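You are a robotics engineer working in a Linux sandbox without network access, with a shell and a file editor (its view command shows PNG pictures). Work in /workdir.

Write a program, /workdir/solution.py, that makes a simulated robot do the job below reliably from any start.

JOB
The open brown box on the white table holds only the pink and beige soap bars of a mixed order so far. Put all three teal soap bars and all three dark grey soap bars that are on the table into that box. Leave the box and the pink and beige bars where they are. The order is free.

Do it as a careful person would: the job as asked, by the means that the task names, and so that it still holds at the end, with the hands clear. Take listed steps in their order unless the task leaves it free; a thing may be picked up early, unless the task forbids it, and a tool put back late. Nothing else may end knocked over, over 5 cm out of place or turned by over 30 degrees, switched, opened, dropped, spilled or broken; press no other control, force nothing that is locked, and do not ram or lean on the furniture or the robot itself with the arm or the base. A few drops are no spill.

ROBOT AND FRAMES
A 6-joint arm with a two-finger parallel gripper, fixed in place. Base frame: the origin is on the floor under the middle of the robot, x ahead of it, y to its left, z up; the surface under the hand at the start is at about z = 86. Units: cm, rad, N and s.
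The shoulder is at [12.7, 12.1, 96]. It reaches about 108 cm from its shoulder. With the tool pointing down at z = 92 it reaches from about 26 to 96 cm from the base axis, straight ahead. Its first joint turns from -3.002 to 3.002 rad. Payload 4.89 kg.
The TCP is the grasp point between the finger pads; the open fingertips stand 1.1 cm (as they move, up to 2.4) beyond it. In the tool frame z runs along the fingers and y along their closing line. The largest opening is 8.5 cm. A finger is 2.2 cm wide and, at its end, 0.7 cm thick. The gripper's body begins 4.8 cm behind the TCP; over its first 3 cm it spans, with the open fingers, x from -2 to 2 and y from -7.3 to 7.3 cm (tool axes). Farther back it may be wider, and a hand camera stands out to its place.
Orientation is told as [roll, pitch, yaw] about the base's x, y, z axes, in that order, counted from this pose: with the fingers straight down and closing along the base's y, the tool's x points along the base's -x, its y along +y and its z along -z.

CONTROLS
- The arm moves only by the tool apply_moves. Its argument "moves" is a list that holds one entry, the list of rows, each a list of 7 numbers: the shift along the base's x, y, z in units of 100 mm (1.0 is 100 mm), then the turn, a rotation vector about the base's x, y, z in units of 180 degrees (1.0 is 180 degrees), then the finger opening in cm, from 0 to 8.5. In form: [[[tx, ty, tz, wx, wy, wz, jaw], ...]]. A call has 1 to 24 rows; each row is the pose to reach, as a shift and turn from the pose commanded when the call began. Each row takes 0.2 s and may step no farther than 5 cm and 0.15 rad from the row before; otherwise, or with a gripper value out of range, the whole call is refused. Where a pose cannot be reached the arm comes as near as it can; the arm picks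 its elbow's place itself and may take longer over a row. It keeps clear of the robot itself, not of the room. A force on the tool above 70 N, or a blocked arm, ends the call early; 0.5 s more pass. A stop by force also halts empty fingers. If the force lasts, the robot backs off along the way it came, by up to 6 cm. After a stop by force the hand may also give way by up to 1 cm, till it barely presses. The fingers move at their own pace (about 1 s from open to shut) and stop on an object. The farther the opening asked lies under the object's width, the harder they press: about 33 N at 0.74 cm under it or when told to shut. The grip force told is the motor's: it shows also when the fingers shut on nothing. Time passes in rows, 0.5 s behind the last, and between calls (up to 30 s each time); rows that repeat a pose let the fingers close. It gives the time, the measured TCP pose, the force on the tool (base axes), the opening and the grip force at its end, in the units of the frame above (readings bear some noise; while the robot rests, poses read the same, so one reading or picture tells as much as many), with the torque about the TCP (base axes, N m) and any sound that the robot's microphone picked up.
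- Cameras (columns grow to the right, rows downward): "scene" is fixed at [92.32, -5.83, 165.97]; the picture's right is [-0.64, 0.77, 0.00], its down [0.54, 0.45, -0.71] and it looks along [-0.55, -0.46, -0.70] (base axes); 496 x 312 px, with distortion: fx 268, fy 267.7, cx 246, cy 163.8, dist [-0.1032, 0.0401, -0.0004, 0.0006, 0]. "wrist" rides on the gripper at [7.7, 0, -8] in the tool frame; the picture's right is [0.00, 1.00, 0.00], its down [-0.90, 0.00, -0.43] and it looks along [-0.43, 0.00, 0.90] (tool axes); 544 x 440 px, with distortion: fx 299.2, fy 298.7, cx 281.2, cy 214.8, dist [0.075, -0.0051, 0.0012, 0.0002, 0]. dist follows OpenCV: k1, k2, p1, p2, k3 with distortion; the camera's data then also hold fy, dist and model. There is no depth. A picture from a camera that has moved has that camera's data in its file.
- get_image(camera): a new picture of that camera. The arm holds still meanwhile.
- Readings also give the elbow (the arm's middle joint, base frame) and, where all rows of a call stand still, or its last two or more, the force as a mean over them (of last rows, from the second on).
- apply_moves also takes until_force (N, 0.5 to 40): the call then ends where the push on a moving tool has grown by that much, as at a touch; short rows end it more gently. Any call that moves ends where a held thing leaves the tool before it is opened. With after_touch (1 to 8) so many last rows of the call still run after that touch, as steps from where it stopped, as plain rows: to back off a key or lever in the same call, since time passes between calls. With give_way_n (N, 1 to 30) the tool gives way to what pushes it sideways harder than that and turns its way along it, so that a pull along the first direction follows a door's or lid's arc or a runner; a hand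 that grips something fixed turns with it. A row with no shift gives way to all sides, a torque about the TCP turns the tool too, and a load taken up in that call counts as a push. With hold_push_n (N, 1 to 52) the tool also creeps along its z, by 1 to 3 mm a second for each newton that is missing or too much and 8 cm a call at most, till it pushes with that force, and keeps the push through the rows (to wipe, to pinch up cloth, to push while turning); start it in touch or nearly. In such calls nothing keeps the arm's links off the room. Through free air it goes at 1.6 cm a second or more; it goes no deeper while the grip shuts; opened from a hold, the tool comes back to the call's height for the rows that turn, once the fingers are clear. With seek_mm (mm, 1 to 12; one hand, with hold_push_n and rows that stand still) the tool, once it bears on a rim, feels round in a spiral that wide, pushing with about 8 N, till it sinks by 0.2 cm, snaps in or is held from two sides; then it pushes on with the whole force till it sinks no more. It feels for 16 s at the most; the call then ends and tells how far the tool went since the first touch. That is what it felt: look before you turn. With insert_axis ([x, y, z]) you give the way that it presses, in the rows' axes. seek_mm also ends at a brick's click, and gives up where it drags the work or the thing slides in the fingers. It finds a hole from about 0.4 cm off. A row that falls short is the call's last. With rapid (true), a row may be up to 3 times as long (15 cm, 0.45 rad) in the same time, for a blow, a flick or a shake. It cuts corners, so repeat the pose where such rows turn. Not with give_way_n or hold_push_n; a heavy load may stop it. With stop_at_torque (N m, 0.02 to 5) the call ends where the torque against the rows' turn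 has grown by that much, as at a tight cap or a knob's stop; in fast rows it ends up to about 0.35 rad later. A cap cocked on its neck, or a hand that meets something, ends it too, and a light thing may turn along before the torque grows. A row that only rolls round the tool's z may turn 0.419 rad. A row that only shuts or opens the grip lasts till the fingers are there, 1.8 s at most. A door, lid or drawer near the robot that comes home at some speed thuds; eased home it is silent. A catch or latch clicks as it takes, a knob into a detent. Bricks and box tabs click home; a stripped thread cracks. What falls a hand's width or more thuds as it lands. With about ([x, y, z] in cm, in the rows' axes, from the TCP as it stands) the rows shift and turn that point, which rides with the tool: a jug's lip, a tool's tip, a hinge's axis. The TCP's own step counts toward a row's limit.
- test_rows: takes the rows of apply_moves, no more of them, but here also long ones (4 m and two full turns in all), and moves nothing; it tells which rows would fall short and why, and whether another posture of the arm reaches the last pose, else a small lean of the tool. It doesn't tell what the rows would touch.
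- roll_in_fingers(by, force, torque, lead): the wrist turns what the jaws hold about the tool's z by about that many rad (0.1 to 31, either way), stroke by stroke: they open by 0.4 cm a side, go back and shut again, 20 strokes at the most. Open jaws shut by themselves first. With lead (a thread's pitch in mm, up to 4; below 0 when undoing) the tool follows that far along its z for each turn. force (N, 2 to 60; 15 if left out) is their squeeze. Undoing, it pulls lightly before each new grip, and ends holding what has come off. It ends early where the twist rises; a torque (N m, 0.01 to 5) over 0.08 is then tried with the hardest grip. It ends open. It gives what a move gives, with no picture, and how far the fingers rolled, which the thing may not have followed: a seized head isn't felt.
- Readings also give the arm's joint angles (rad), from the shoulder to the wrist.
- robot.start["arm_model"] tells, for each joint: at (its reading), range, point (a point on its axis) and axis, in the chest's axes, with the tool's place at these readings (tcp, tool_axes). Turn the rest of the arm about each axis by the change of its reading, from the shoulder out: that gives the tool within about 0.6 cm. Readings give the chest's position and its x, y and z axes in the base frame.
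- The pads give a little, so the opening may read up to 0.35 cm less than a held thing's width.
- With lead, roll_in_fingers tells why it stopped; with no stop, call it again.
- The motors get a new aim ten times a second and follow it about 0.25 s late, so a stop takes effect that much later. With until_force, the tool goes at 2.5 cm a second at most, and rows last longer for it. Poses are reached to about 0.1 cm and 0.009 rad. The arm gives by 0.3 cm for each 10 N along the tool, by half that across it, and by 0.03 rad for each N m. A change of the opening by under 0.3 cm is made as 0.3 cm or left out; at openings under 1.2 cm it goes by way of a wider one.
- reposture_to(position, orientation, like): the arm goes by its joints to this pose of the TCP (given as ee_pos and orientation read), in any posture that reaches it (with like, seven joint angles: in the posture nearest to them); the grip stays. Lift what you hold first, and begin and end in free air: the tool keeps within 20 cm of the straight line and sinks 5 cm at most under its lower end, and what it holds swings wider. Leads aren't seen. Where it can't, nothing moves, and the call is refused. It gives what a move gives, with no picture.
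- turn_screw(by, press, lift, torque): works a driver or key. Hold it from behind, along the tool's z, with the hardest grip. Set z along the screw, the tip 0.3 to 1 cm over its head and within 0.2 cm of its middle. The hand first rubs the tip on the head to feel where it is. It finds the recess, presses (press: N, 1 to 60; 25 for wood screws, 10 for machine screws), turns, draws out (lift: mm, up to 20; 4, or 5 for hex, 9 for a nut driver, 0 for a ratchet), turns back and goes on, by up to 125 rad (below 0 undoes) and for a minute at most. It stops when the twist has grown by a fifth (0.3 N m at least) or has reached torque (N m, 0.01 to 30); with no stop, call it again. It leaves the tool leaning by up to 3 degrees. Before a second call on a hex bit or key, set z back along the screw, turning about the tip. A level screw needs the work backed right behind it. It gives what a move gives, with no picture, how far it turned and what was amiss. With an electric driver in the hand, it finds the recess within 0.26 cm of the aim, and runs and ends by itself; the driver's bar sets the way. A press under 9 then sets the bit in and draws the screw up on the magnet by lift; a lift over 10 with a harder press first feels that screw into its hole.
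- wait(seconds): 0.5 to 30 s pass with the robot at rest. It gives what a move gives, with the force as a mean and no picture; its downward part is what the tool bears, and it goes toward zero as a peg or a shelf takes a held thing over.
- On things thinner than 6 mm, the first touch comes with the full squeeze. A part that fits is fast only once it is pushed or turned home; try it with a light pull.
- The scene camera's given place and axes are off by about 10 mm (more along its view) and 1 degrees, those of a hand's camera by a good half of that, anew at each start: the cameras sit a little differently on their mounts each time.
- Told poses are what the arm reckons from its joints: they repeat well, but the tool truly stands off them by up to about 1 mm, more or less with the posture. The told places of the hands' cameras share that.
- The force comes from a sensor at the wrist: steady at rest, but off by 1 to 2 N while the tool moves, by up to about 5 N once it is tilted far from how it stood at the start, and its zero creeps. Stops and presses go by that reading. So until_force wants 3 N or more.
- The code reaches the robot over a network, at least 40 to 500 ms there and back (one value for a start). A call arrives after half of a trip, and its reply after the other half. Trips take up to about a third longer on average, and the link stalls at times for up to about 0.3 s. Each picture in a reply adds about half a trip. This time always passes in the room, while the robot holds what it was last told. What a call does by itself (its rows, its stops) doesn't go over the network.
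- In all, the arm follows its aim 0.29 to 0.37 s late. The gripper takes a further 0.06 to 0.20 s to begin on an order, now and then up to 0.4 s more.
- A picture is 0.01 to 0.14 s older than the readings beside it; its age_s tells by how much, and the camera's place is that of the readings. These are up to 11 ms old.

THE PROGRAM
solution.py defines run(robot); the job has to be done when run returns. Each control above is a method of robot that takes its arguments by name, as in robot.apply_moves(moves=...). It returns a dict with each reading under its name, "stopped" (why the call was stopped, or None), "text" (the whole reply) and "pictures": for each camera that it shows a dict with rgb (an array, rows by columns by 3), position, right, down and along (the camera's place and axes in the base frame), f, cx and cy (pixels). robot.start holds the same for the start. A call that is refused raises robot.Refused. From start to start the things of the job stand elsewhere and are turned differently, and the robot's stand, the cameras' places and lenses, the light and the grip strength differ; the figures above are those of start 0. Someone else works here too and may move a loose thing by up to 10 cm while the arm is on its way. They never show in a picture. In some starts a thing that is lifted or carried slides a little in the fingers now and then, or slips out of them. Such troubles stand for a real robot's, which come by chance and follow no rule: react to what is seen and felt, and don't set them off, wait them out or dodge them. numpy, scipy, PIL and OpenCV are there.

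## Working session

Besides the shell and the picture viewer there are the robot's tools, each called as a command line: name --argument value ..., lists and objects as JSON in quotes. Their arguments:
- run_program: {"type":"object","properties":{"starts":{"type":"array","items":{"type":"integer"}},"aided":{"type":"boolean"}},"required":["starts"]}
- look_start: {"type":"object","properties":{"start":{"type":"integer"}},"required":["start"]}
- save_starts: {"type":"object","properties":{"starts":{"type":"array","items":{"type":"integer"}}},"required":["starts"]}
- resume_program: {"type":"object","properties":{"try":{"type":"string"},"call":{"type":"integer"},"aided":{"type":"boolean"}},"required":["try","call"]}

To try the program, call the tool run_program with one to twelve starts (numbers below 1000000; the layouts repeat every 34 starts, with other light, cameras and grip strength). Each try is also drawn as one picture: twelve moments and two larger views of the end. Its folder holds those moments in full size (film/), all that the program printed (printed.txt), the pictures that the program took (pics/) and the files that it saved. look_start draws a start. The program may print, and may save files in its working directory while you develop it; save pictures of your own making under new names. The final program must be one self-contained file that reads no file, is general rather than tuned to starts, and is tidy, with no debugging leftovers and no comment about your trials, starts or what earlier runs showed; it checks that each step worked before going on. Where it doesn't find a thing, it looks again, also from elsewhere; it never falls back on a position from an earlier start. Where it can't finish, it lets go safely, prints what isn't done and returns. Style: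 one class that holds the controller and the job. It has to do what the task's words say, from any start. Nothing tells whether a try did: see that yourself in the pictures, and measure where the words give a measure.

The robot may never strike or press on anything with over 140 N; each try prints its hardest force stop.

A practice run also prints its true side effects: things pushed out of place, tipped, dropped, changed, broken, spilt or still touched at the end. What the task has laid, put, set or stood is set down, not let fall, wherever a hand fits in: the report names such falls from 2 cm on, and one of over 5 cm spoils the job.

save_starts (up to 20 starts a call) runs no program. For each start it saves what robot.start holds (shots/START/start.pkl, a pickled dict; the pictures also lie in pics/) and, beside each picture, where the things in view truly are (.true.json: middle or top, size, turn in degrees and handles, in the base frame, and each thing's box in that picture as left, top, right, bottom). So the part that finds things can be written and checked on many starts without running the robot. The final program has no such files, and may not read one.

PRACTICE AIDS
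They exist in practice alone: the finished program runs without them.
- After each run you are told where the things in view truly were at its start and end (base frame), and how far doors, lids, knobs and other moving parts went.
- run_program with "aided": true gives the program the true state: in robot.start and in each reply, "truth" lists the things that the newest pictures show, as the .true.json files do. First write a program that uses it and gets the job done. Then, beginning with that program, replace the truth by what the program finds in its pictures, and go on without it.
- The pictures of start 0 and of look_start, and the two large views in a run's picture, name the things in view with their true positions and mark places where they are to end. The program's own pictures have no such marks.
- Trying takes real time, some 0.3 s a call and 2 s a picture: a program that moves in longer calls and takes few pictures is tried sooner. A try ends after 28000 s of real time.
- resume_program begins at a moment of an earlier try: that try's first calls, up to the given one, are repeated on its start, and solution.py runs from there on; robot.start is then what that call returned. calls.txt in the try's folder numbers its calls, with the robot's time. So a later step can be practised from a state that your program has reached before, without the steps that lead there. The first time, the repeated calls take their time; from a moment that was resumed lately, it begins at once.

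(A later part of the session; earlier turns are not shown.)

View /workdir/runs/004_start4/film.png

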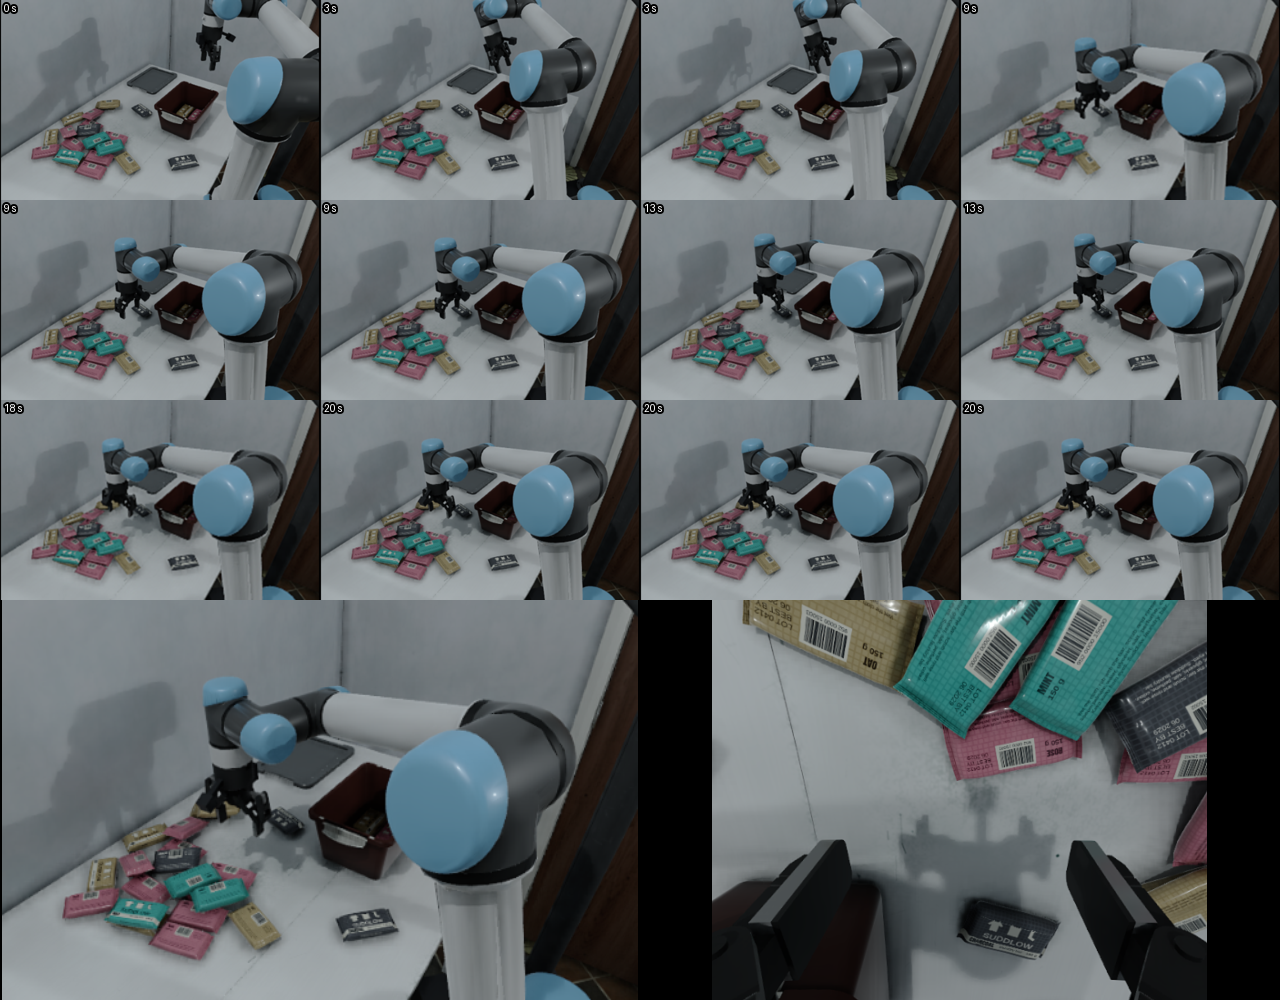

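```bash
cd /workdir; python3 - <<'E'
import cv2, numpy as np
p='runs/004_start4/pics/'
ims=[cv2.resize(cv2.imread(p+f'{n:03d}_wrist.png'),None,fx=1.7,fy=1.7,interpolation=cv2.INTER_CUBIC) for n in (2,5,7,10)]
cv2.imwrite('tmp/a.png',np.vstack([np.hstack(ims[:2]),np.hstack(ims[2:])]))
ims=[cv2.resize(cv2.imread(p+f'{n:03d}_scene.png')[0:220,100:320],None,fx=4,fy=4,interpolation=cv2.INTER_CUBIC) for n in (11,14)]
ims2=[cv2.resize(cv2.imread(f'shots/{n}/pics/000_scene.png')[0:160,x:x+160],None,fx=5.5,fy=5.5,interpolation=cv2.INTER_CUBIC) for n,x in ((30,270),(5,150))]
cv2.imwrite('tmp/b.png',np.vstack([np.hstack(ims),np.hstack(ims2)]))
E
ls runs/004_start4/film
```

```text
00_0s.png
01_3s.png
02_3s.png
03_9s.png
04_9s.png
05_9s.png
06_13s.png
07_13s.png
08_18s.png
09_20s.png
10_20s.png
11_20s.png
```

View /workdir/tmp/a.png

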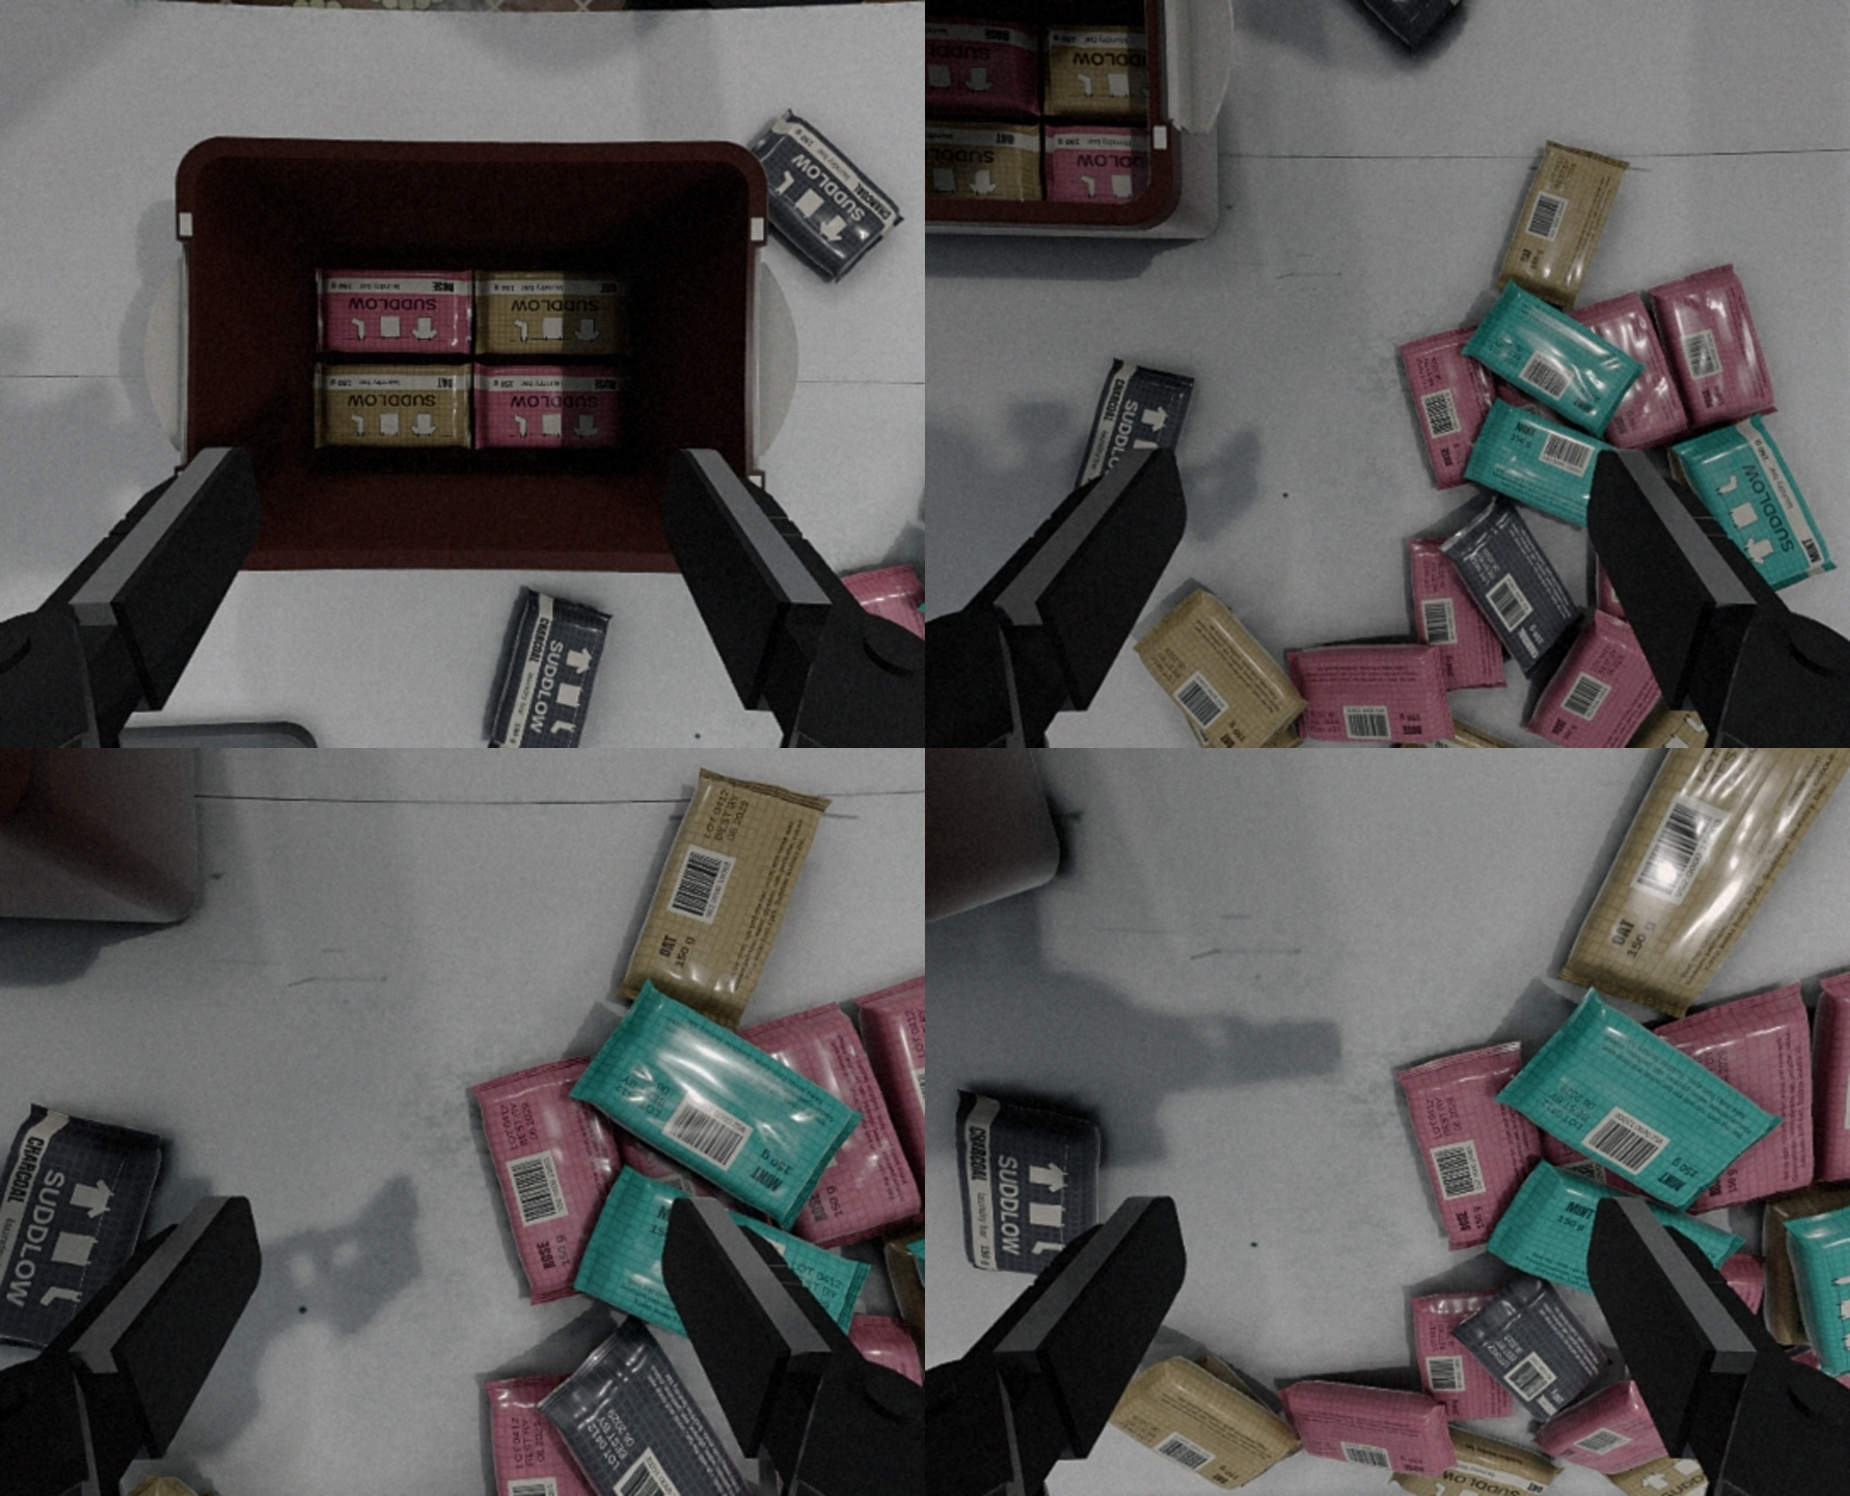

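View /workdir/tmp/b.png

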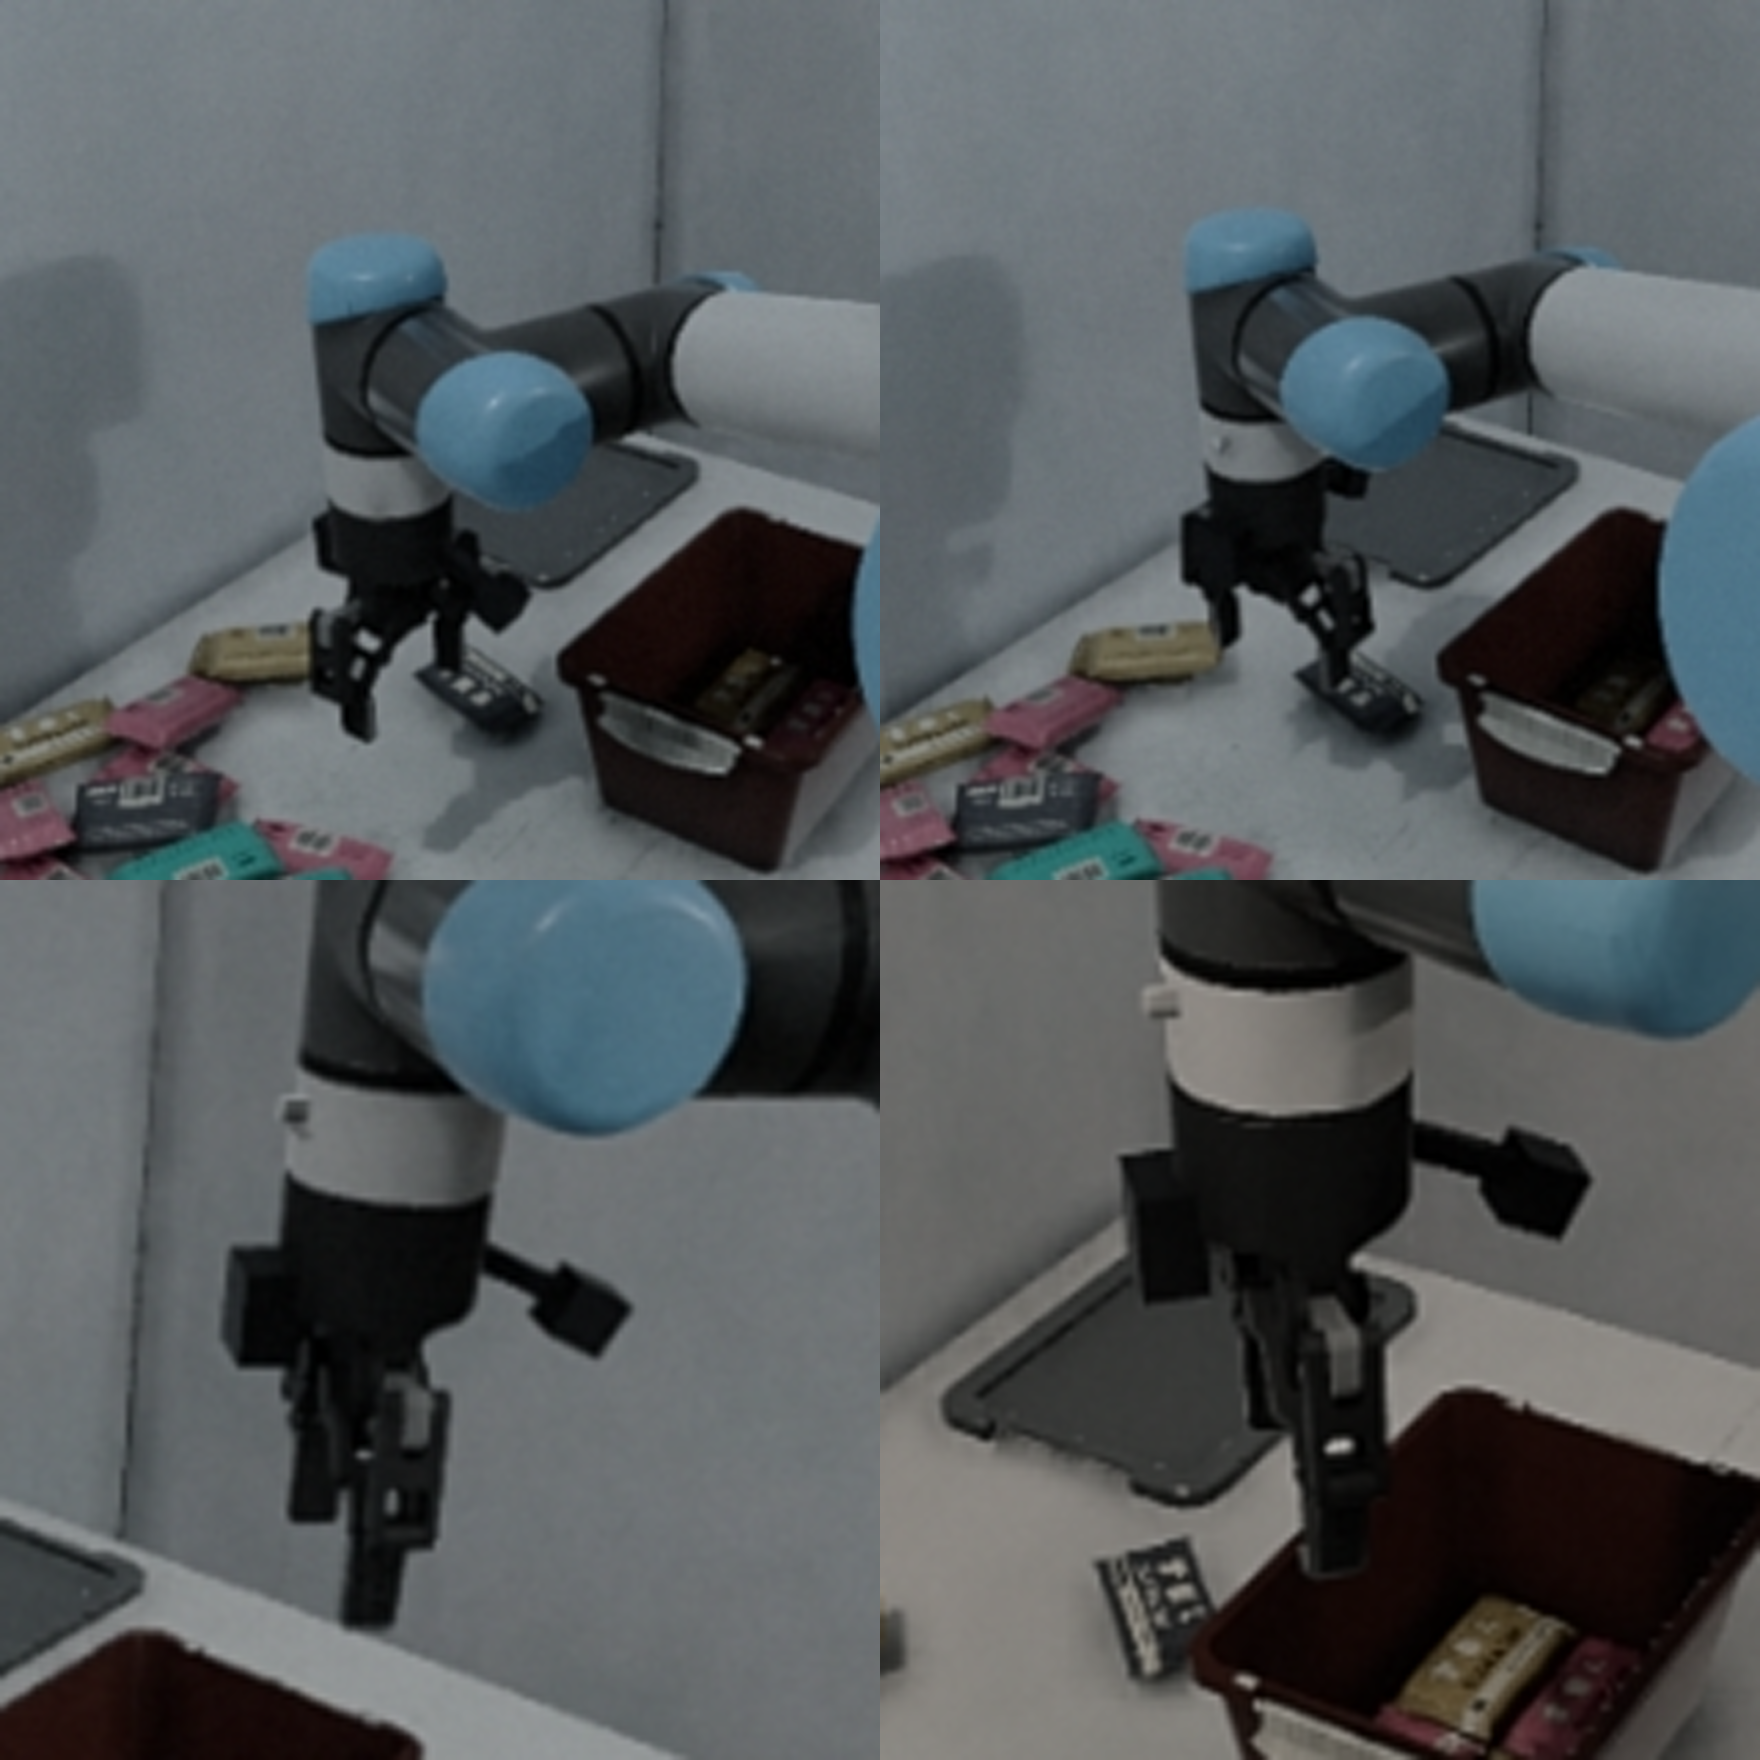

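```bash
cd /workdir; cat > base.py <<'E'
import pickle
import numpy as np
from scipy.spatial.transform import Rotation as Rot
DOWN = np.diag([-1.0, 1.0, -1.0])
def rot_of(r): return Rot.from_euler('xyz', r['orientation']).as_matrix() @ DOWN
def tool(yaw, pitch=0.0, roll=0.0):
    return Rot.from_euler('xyz', [roll, pitch, yaw]).as_matrix() @ DOWN
def wrap(a): return (a + np.pi) % (2 * np.pi) - np.pi
class Arm:
    def __init__(s, robot):
        s.robot = robot; s.r = robot.start; s.jaw = 8.5; s.log = []
        m = robot.start['arm_model']; s.m = m
        s.J = [i for i, r in enumerate(m['range']) if r[1] > r[0]]
        c = np.array(robot.start['chest position'])
        s.pt = np.array(m['point'])[s.J] + c; s.ax = np.array(m['axis'])[s.J]; s.at = np.array(m['at'])[s.J]
        s.ax /= np.linalg.norm(s.ax, axis=1)[:, None]
        s.lim = np.array(m['range'])[s.J]; s.tcp0 = np.array(m['tcp']) + c; s.R0 = np.array(m['tool_axes']).T
    @property
    def p(s): return np.array(s.r['ee_pos'])
    @property
    def R(s): return rot_of(s.r)
    @property
    def q(s): return np.array(s.r['joint angles'])[s.J]
    def fk(s, q):
        R = np.eye(3); t = np.zeros(3); P = []; A = []
        for Ri, pt, ax in zip(Rot.from_rotvec(s.ax * (q - s.at)[:, None]).as_matrix(), s.pt, s.ax):
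            P.append(R @ pt + t); A.append(R @ ax)
            t = R @ (pt - Ri @ pt) + t; R = R @ Ri
        return R @ s.tcp0 + t, R @ s.R0, np.array(P), np.array(A)
    def bearing(s, p): return np.arctan2(p[1] - s.pt[0, 1], p[0] - s.pt[0, 0])
    def ik(s, p, R):
        q = s.at.copy(); q[0] += wrap(s.bearing(p) - s.bearing(s.tcp0))
        yaw = Rot.from_matrix(R @ DOWN).as_euler('xyz')[2]
        q[5] = wrap(q[0] - yaw)
        for _ in range(40):
            x, X, P, A = s.fk(q)
            e = np.r_[(p - x) / 30, Rot.from_matrix(R @ X.T).as_rotvec()]
            if np.linalg.norm(e) < 1e-3: 
                q[5] = wrap(q[5])
                ok = np.all(q > s.lim[:, 0] + 0.15) and np.all(q < s.lim[:, 1] - 0.15)
                return q if ok else None
            Jm = np.vstack([np.cross(A, x - P).T / 30, A.T])
            dq = Jm.T @ np.linalg.solve(Jm @ Jm.T + 1e-3 * np.eye(6), e)
            q = q + dq * min(1, 0.4 / np.abs(dq).max())
        return None
    def move(s, p, R, jaw=None, step=4.5, turn=0.14, settle=1, **kw):
        jaw = s.jaw = s.jaw if jaw is None else jaw
        p = np.array(p, float); p0 = s.p
        e0 = Rot.from_matrix(s.R @ DOWN).as_euler('xyz'); e1 = Rot.from_matrix(R @ DOWN).as_euler('xyz')
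        q1 = s.ik(p, R)
        if q1 is None: print('UNREACHABLE', p, e1); return None
        dy = (q1[0] - q1[5]) - (s.q[0] - s.q[5])
        e1[2] = e0[2] + dy + wrap(e1[2] - e0[2] - dy)
        n = int(max(1, np.ceil(np.linalg.norm(p - p0) / step), np.ceil(np.linalg.norm(e1 - e0) * 1.03 / turn)))
        way = [(p0 + (p - p0) * i / n, Rot.from_euler('xyz', e0 + (e1 - e0) * i / n).as_matrix() @ DOWN) for i in range(1, n + 1)]
        while way:
            part, way = way[:20], way[20:]
            rows = [[*((x - s.p) / 10), *(Rot.from_matrix(X @ s.R.T).as_rotvec() / np.pi), jaw] for x, X in part]
            rows += [rows[-1]] * settle
            s.r = s.robot.apply_moves(moves=[rows], **kw)
            if s.r['stopped'] or 'out of reach' in s.r['text']:
                print('stopped', s.r['text']); return s.r
        return s.r
    def shot(s, cam='wrist', tag=''):
        r = s.robot.get_image(camera=cam)
        s.log.append(dict(tag=tag, cam=cam, pic=r['pictures'][cam], truth=r.get('truth'), last={k: v for k, v in s.r.items() if k not in ('pictures', 'truth')}))
        return r
    def save(s): pickle.dump(dict(start=s.robot.start, log=s.log), open('log.pkl', 'wb'))
E
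cat base.py > solution.py; cat >> solution.py <<'E'
def run(robot):
    a = Arm(robot)
    things = robot.start['truth']
    box = [t for t in things if t['name'] == 'storage box'][0]
    c = np.array(box['centre'])
    bars = [t for t in things if t['name'] == 'soap bar' and abs(t['centre'][2] - 87.3) > 0.11]
    base = a.pt[0]
    bs = np.arange(a.bearing(c) - 0.45, -0.15, 0.17)
    if abs(a.bearing(a.p) - bs[0]) > abs(a.bearing(a.p) - bs[-1]): bs = bs[::-1]
    for b in bs:
        p = [base[0] + 57 * np.cos(b), base[1] + 57 * np.sin(b), 126]
        a.move(p, tool(b + np.pi / 2, 0.1)); a.shot(tag='survey')
    heap = np.mean([t['centre'] for t in bars if t['centre'][2] > 88], axis=0)
    def view(target, dist, R, tag):
        along = R @ np.array([-0.43, 0, 0.903])
        p = np.array(target) - dist * along - R @ np.array([7.7, 0, -8])
        if a.move(p, R): a.shot(tag=tag)
    b = a.bearing(heap)
    for y, pi, ro in ((1.5, 0.2, 0), (0.7, 0.1, 0.25), (0, -0.2, 0), (-0.7, 0.1, -0.25), (-1.5, 0.2, 0)):
        view(heap, 32, tool(b + y, pi, ro), 'calib')
    for k, t in enumerate(sorted(bars, key=lambda t: -a.bearing(t['centre']))):
        p = np.array(t['centre']); b = a.bearing(p)
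        y = b + wrap(2 * (np.radians(t['yaw']) - b)) / 2
        R = tool(y)
        for dx, dy, dz in ((0, -5, 15), (0, 5, 15), (-4, 0, 15), (2, 0, 15)):
            q = p + R @ np.array([dx, dy, 0]) + [0, 0, dz + 1]
            q[2] = max(q[2], 105)
            if a.ik(q, R) is None: R = tool(y, -0.25)
            if a.move(q, R): a.shot(tag=f'bar{k}')
    y = np.radians(box['yaw'] + 90); b = a.bearing(c); y = b + wrap(2 * (y - b)) / 2
    a.move(a.p + [0, 0, 6], a.R)
    for dx, dy in ((0, 5), (0, -5), (-4, 0), (2, 0)):
        R = tool(y, 0.15)
        if a.move(np.r_[c[:2], 113] + tool(y) @ np.array([dx, dy, 0]), R): a.shot(tag='box')
    a.save()
E
python3 - <<'E'
import pickle,types,numpy as np
from base import *
r=types.SimpleNamespace(start=pickle.load(open('shots/4/start.pkl','rb')))
a=Arm(r)
print(a.pt,a.ax)
print(a.ik(np.array([42.59, -49.0, 103.19]),tool(-0.787)), '[-1.15, 0.274, 0.0, 1.543, 1.822, 1.571, -0.363]')
print(a.ik(np.array([17.3, -59.68, 115.46]),tool(-0.784,0.443)), '[-1.492, 0.497, 0.0, 0.885, 1.038, 1.855, -0.66]')
for z in (89,95,100,105,110):
  print(z,[a.ik(np.array([83.6,-41.1,z]),tool(-0.35,p)) is not None for p in (0.2,0.1,0,-0.1,-0.2,-0.3,-0.4)])
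E
```

```text
[[ 6.0200e+00  0.0000e+00  9.5990e+01]
 [ 1.9610e+01 -2.4100e+00  9.5990e+01]
 [ 6.6800e+00 -2.9000e-01  1.3849e+02]
 [-6.0000e-02 -3.8270e+01  1.4545e+02]
 [ 1.2440e+01 -4.0490e+01  1.4545e+02]
 [ 1.0700e+01 -5.0350e+01  1.3546e+02]] [[ 0.00000000e+00  0.00000000e+00  1.00000000e+00]
 [ 9.84603840e-01 -1.74800682e-01  0.00000000e+00]
 [ 9.84603840e-01 -1.74800682e-01  0.00000000e+00]
 [-9.84603840e-01  1.74800682e-01  0.00000000e+00]
 [ 1.74800611e-01  9.84603441e-01 -9.00003146e-04]
 [ 9.99998895e-04 -1.09999878e-03 -9.99998895e-01]]
[-1.15073618  0.27673157  1.53832193  1.81504279  1.57074497 -0.36368691] [-1.15, 0.274, 0.0, 1.543, 1.822, 1.571, -0.363]
[-1.49365259  0.49904843  0.88157397  1.03513636  1.85379121 -0.65990206] [-1.492, 0.497, 0.0, 0.885, 1.038, 1.855, -0.66]
89 [False, True, True, True, True, True, True]
95 [False, False, True, True, True, True, True]
100 [False, False, False, True, True, True, True]
105 [False, False, False, True, True, True, True]
110 [False, False, False, False, True, True, True]
```

run_program --starts '[4,19,3]' --aided true

```text
start 4: the program ran to its end; ended at 84 s after 89 calls; force stops 0; side effects: none; picture: runs/005_start4/film.png
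truly, at the start (base frame, cm): soap bar middle [35.4, -69.6, 87.0], turned -60.0 degrees; storage box middle [14.9, -57.3, 93.0], turned -135.0 degrees; soap bar middle [23.8, -31.4, 87.0], turned -179.0 degrees; soap bar middle [52.7, -43.4, 89.1], turned -167.0 degrees; soap bar middle [58.3, -48.9, 89.1], turned 23.0 degrees; soap bar middle [69.5, -41.1, 89.1], turned 160.0 degrees; soap bar middle [62.3, -56.8, 88.6], turned 167.0 degrees; left box-two latch middle [25.4, -46.8, 98.2], turned to 170.0 degrees (shut 0.0, open 170.0); right box-two latch middle [4.4, -67.8, 98.2], turned to 170.0 degrees (shut 0.0, open 170.0); soap bar middle [16.5, -50.7, 87.3], turned -135.0 degrees; soap bar middle [8.3, -59.0, 87.3], turned -135.0 degrees; soap bar middle [21.5, -55.6, 87.3], turned -135.0 degrees; soap bar middle [13.2, -63.9, 87.3], turned -135.0 degrees
truly, at the end (base frame, cm): soap bar middle [35.4, -69.6, 87.0], turned -60.0 degrees; storage box middle [14.9, -57.3, 93.0], turned -135.0 degrees; soap bar middle [23.8, -31.4, 87.0], turned -179.0 degrees; soap bar middle [52.7, -43.4, 89.1], turned -167.0 degrees; soap bar middle [58.3, -48.9, 89.1], turned 23.0 degrees; soap bar middle [69.5, -41.1, 89.1], turned 160.0 degrees; soap bar middle [62.3, -56.8, 88.6], turned 167.0 degrees; left box-two latch middle [25.4, -46.8, 98.2], turned to 170.0 degrees (shut 0.0, open 170.0); right box-two latch middle [4.4, -67.8, 98.2], turned to 170.0 degrees (shut 0.0, open 170.0); soap bar middle [16.5, -50.7, 87.3], turned -135.0 degrees; soap bar middle [8.3, -59.0, 87.3], turned -135.0 degrees; soap bar middle [21.5, -55.6, 87.3], turned -135.0 degrees; soap bar middle [13.2, -63.9, 87.3], turned -135.0 degrees
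truly, parts that move: left box-two latch turns from 0 (shut) to 170 (open) degrees: 170 at the start, 170 to 170 on the way, 170 at the end; right box-two latch turns from 0 (shut) to 170 (open) degrees: 170 at the start, 170 to 170 on the way, 170 at the end
stopped time_s: 1.5
ee_pos: [-2.62, -52.96, 124.16]
orientation: [0.003, 0.059, -0.185]
force: [0.8, -0.2, -0.4]
ft_torque: [0.02, 0.13, 0.01]
width: 8.51
gripper_force: 0.0
joint angles: [-1.957, 0.098, 0.0, 1.215, 1.321, 1.63, -1.772]
elbow: [5.11, -4.1, 138.3]
out of reach, approached as far as the arm can: row 4 (row 4: the arm would meet the robot's body; short by 3.9 cm and 0.052 rad)
joints allow a turn about the tool's z of: [4.712, -1.222]
chest position: [0.02, -0.0, 95.99]
chest axes: [[1.0, -0.0001, 0.0], [0.0001, 1.0, 0.0], [0.0, 0.0, 1.0]]

start 19: the program ran to its end; ended at 87 s after 71 calls; force stops 0; side effects: none; picture: runs/005_start19/film.png
truly, at the start (base frame, cm): soap bar middle [53.7, -65.5, 87.0], turned 30.0 degrees; storage box middle [27.7, -57.4, 93.0], turned 12.0 degrees; soap bar middle [32.3, -25.1, 87.0], turned -3.0 degrees; soap bar middle [66.9, -43.5, 89.1], turned -167.0 degrees; soap bar middle [72.5, -48.9, 89.1], turned 23.0 degrees; soap bar middle [83.6, -41.1, 89.1], turned 160.0 degrees; soap bar middle [76.5, -56.8, 88.6], turned 167.0 degrees; right box-two latch middle [42.3, -54.4, 98.2], turned to 170.0 degrees (shut 0.0, open 170.0)
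truly, at the end (base frame, cm): soap bar middle [53.7, -65.5, 87.0], turned 30.0 degrees; storage box middle [27.7, -57.4, 93.0], turned 12.0 degrees; soap bar middle [32.3, -25.1, 87.0], turned -3.0 degrees; soap bar middle [66.9, -43.5, 89.1], turned -167.0 degrees; soap bar middle [72.5, -48.9, 89.1], turned 23.0 degrees; soap bar middle [83.6, -41.1, 89.1], turned 160.0 degrees; soap bar middle [76.5, -56.8, 88.6], turned 167.0 degrees; left box-two latch middle [13.2, -60.4, 98.2], turned to 170.0 degrees (shut 0.0, open 170.0); right box-two latch middle [42.3, -54.4, 98.2], turned to 170.0 degrees (shut 0.0, open 170.0); soap bar middle [21.3, -55.2, 87.3], turned 12.0 degrees; soap bar middle [32.8, -52.8, 87.3], turned 12.0 degrees; soap bar middle [22.7, -62.0, 87.3], turned 12.0 degrees; soap bar middle [34.2, -59.6, 87.3], turned 12.0 degrees
truly, parts that move: right box-two latch turns from 0 (shut) to 170 (open) degrees: 170 at the start, 170 to 170 on the way, 170 at the end; left box-two latch turns from 0 (shut) to 170 (open) degrees: 170 at the start, 170 to 170 on the way, 170 at the end
UNREACHABLE [ 73.75749247 -48.9705065  110.65840736] [5.55111512e-17 2.00000000e-01 8.95573913e-01]
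UNREACHABLE [ 71.37817656 -53.10368097 109.72523683] [0.25       0.1        0.09557391]
UNREACHABLE [ 78.80727771 -42.34706738 109.72523683] [-0.25        0.1        -1.30442609]
UNREACHABLE [ 75.78439018 -46.03575637 110.65840736] [ 0.          0.2        -2.10442609]
UNREACHABLE [ 75.37524473 -61.67185032 105.        ] [ 1.38777878e-17 -2.50000000e-01 -2.26892803e-01]
UNREACHABLE [ 80.27631704 -57.67183148 105.58961584] [ 1.38777878e-17 -2.50000000e-01 -2.26892803e-01]
UNREACHABLE [ 56.2        -69.83012702 105.        ] [ 5.55111512e-17 -2.50000000e-01  5.23598776e-01]

start 3: the program ran to its end; ended at 92 s after 83 calls; force stops 0; side effects: none; picture: runs/005_start3/film.png
truly, at the start (base frame, cm): soap bar middle [35.6, -76.5, 87.0], turned 48.0 degrees; storage box middle [18.4, -60.8, 93.0], turned -135.0 degrees; soap bar middle [28.4, -40.0, 87.0], turned -20.0 degrees; soap bar middle [56.3, -47.0, 89.1], turned -167.0 degrees; soap bar middle [61.9, -52.4, 89.1], turned 23.0 degrees; soap bar middle [73.0, -44.6, 89.1], turned 160.0 degrees; soap bar middle [65.9, -60.3, 88.6], turned 167.0 degrees; left box-two latch middle [28.9, -50.3, 98.2], turned to 170.0 degrees (shut 0.0, open 170.0); right box-two latch middle [7.9, -71.3, 98.2], turned to 170.0 degrees (shut 0.0, open 170.0); soap bar middle [20.1, -54.2, 87.3], turned -135.0 degrees; soap bar middle [11.8, -62.5, 87.3], turned -135.0 degrees; soap bar middle [25.0, -59.1, 87.3], turned -135.0 degrees; soap bar middle [16.7, -67.4, 87.3], turned -135.0 degrees
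truly, at the end (base frame, cm): soap bar middle [35.6, -76.5, 87.0], turned 48.0 degrees; storage box middle [18.4, -60.8, 93.0], turned -135.0 degrees; soap bar middle [28.4, -40.0, 87.0], turned -20.0 degrees; soap bar middle [56.3, -47.0, 89.1], turned -167.0 degrees; soap bar middle [61.9, -52.4, 89.1], turned 23.0 degrees; soap bar middle [73.0, -44.6, 89.1], turned 160.0 degrees; soap bar middle [65.9, -60.3, 88.6], turned 167.0 degrees; left box-two latch middle [28.9, -50.3, 98.2], turned to 170.0 degrees (shut 0.0, open 170.0); right box-two latch middle [7.9, -71.3, 98.2], turned to 170.0 degrees (shut 0.0, open 170.0); soap bar middle [20.1, -54.2, 87.3], turned -135.0 degrees; soap bar middle [11.8, -62.5, 87.3], turned -135.0 degrees; soap bar middle [25.0, -59.1, 87.3], turned -135.0 degrees; soap bar middle [16.7, -67.4, 87.3], turned -135.0 degrees
truly, parts that move: left box-two latch turns from 0 (shut) to 170 (open) degrees: 170 at the start, 170 to 170 on the way, 170 at the end; right box-two latch turns from 0 (shut) to 170 (open) degrees: 170 at the start, 170 to 170 on the way, 170 at the end
stopped time_s: 1.5
ee_pos: [2.85, -50.24, 123.56]
orientation: [-0.002, 0.045, -0.118]
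force: [0.1, 0.4, 0.3]
ft_torque: [-0.05, 0.03, -0.01]
width: 8.51
gripper_force: 0.0
joint angles: [-1.881, 0.01, 0.0, 1.325, 1.346, 1.614, -1.763]
elbow: [6.5, -0.59, 138.5]
out of reach, approached as far as the arm can: row 3 (row 3: the arm would meet the robot's body; short by 0.6 cm and 0.0 rad)
joints allow a turn about the tool's z of: [4.712, -1.222]
chest position: [0.0, 0.0, 95.99]
chest axes: [[1.0, -0.0001, 0.0], [0.0001, 1.0, 0.0], [0.0, 0.0, 1.0]]
UNREACHABLE [ 60.165739   -56.16499621 109.72523683] [ 0.25        0.1        -0.01964945]
UNREACHABLE [ 68.78225122 -46.33382147 109.72523683] [-0.25        0.1        -1.41964945]
```

```bash
cd /workdir; cat > sheet.py <<'E'
import cv2, pickle, numpy as np, sys
def sheet(ims, name, cols=4, s=0.9, labels=None):
    out=[]
    for k,im in enumerate(ims):
        im=cv2.resize(im,None,fx=s,fy=s,interpolation=cv2.INTER_AREA if s<1 else cv2.INTER_CUBIC)
        if labels: cv2.putText(im,str(labels[k]),(5,20),0,0.6,(0,255,255),2)
        out.append(im)
    H=max(i.shape[0] for i in out); W=max(i.shape[1] for i in out)
    out=[cv2.copyMakeBorder(i,0,H-i.shape[0],0,W-i.shape[1],cv2.BORDER_CONSTANT) for i in out]
    while len(out)%cols: out.append(out[0]*0)
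    cv2.imwrite(name,np.vstack([np.hstack(out[k:k+cols]) for k in range(0,len(out),cols)]))
if __name__=='__main__':
    L=pickle.load(open(sys.argv[1]+'/log.pkl','rb'))['log']
    sheet([l['pic']['rgb'][...,::-1].copy() for l in L],'tmp/a.png',7,0.52,[f"{k} {l['tag']}" for k,l in enumerate(L)])
E
python3 sheet.py runs/005_start3
```

```text
(no output)
```

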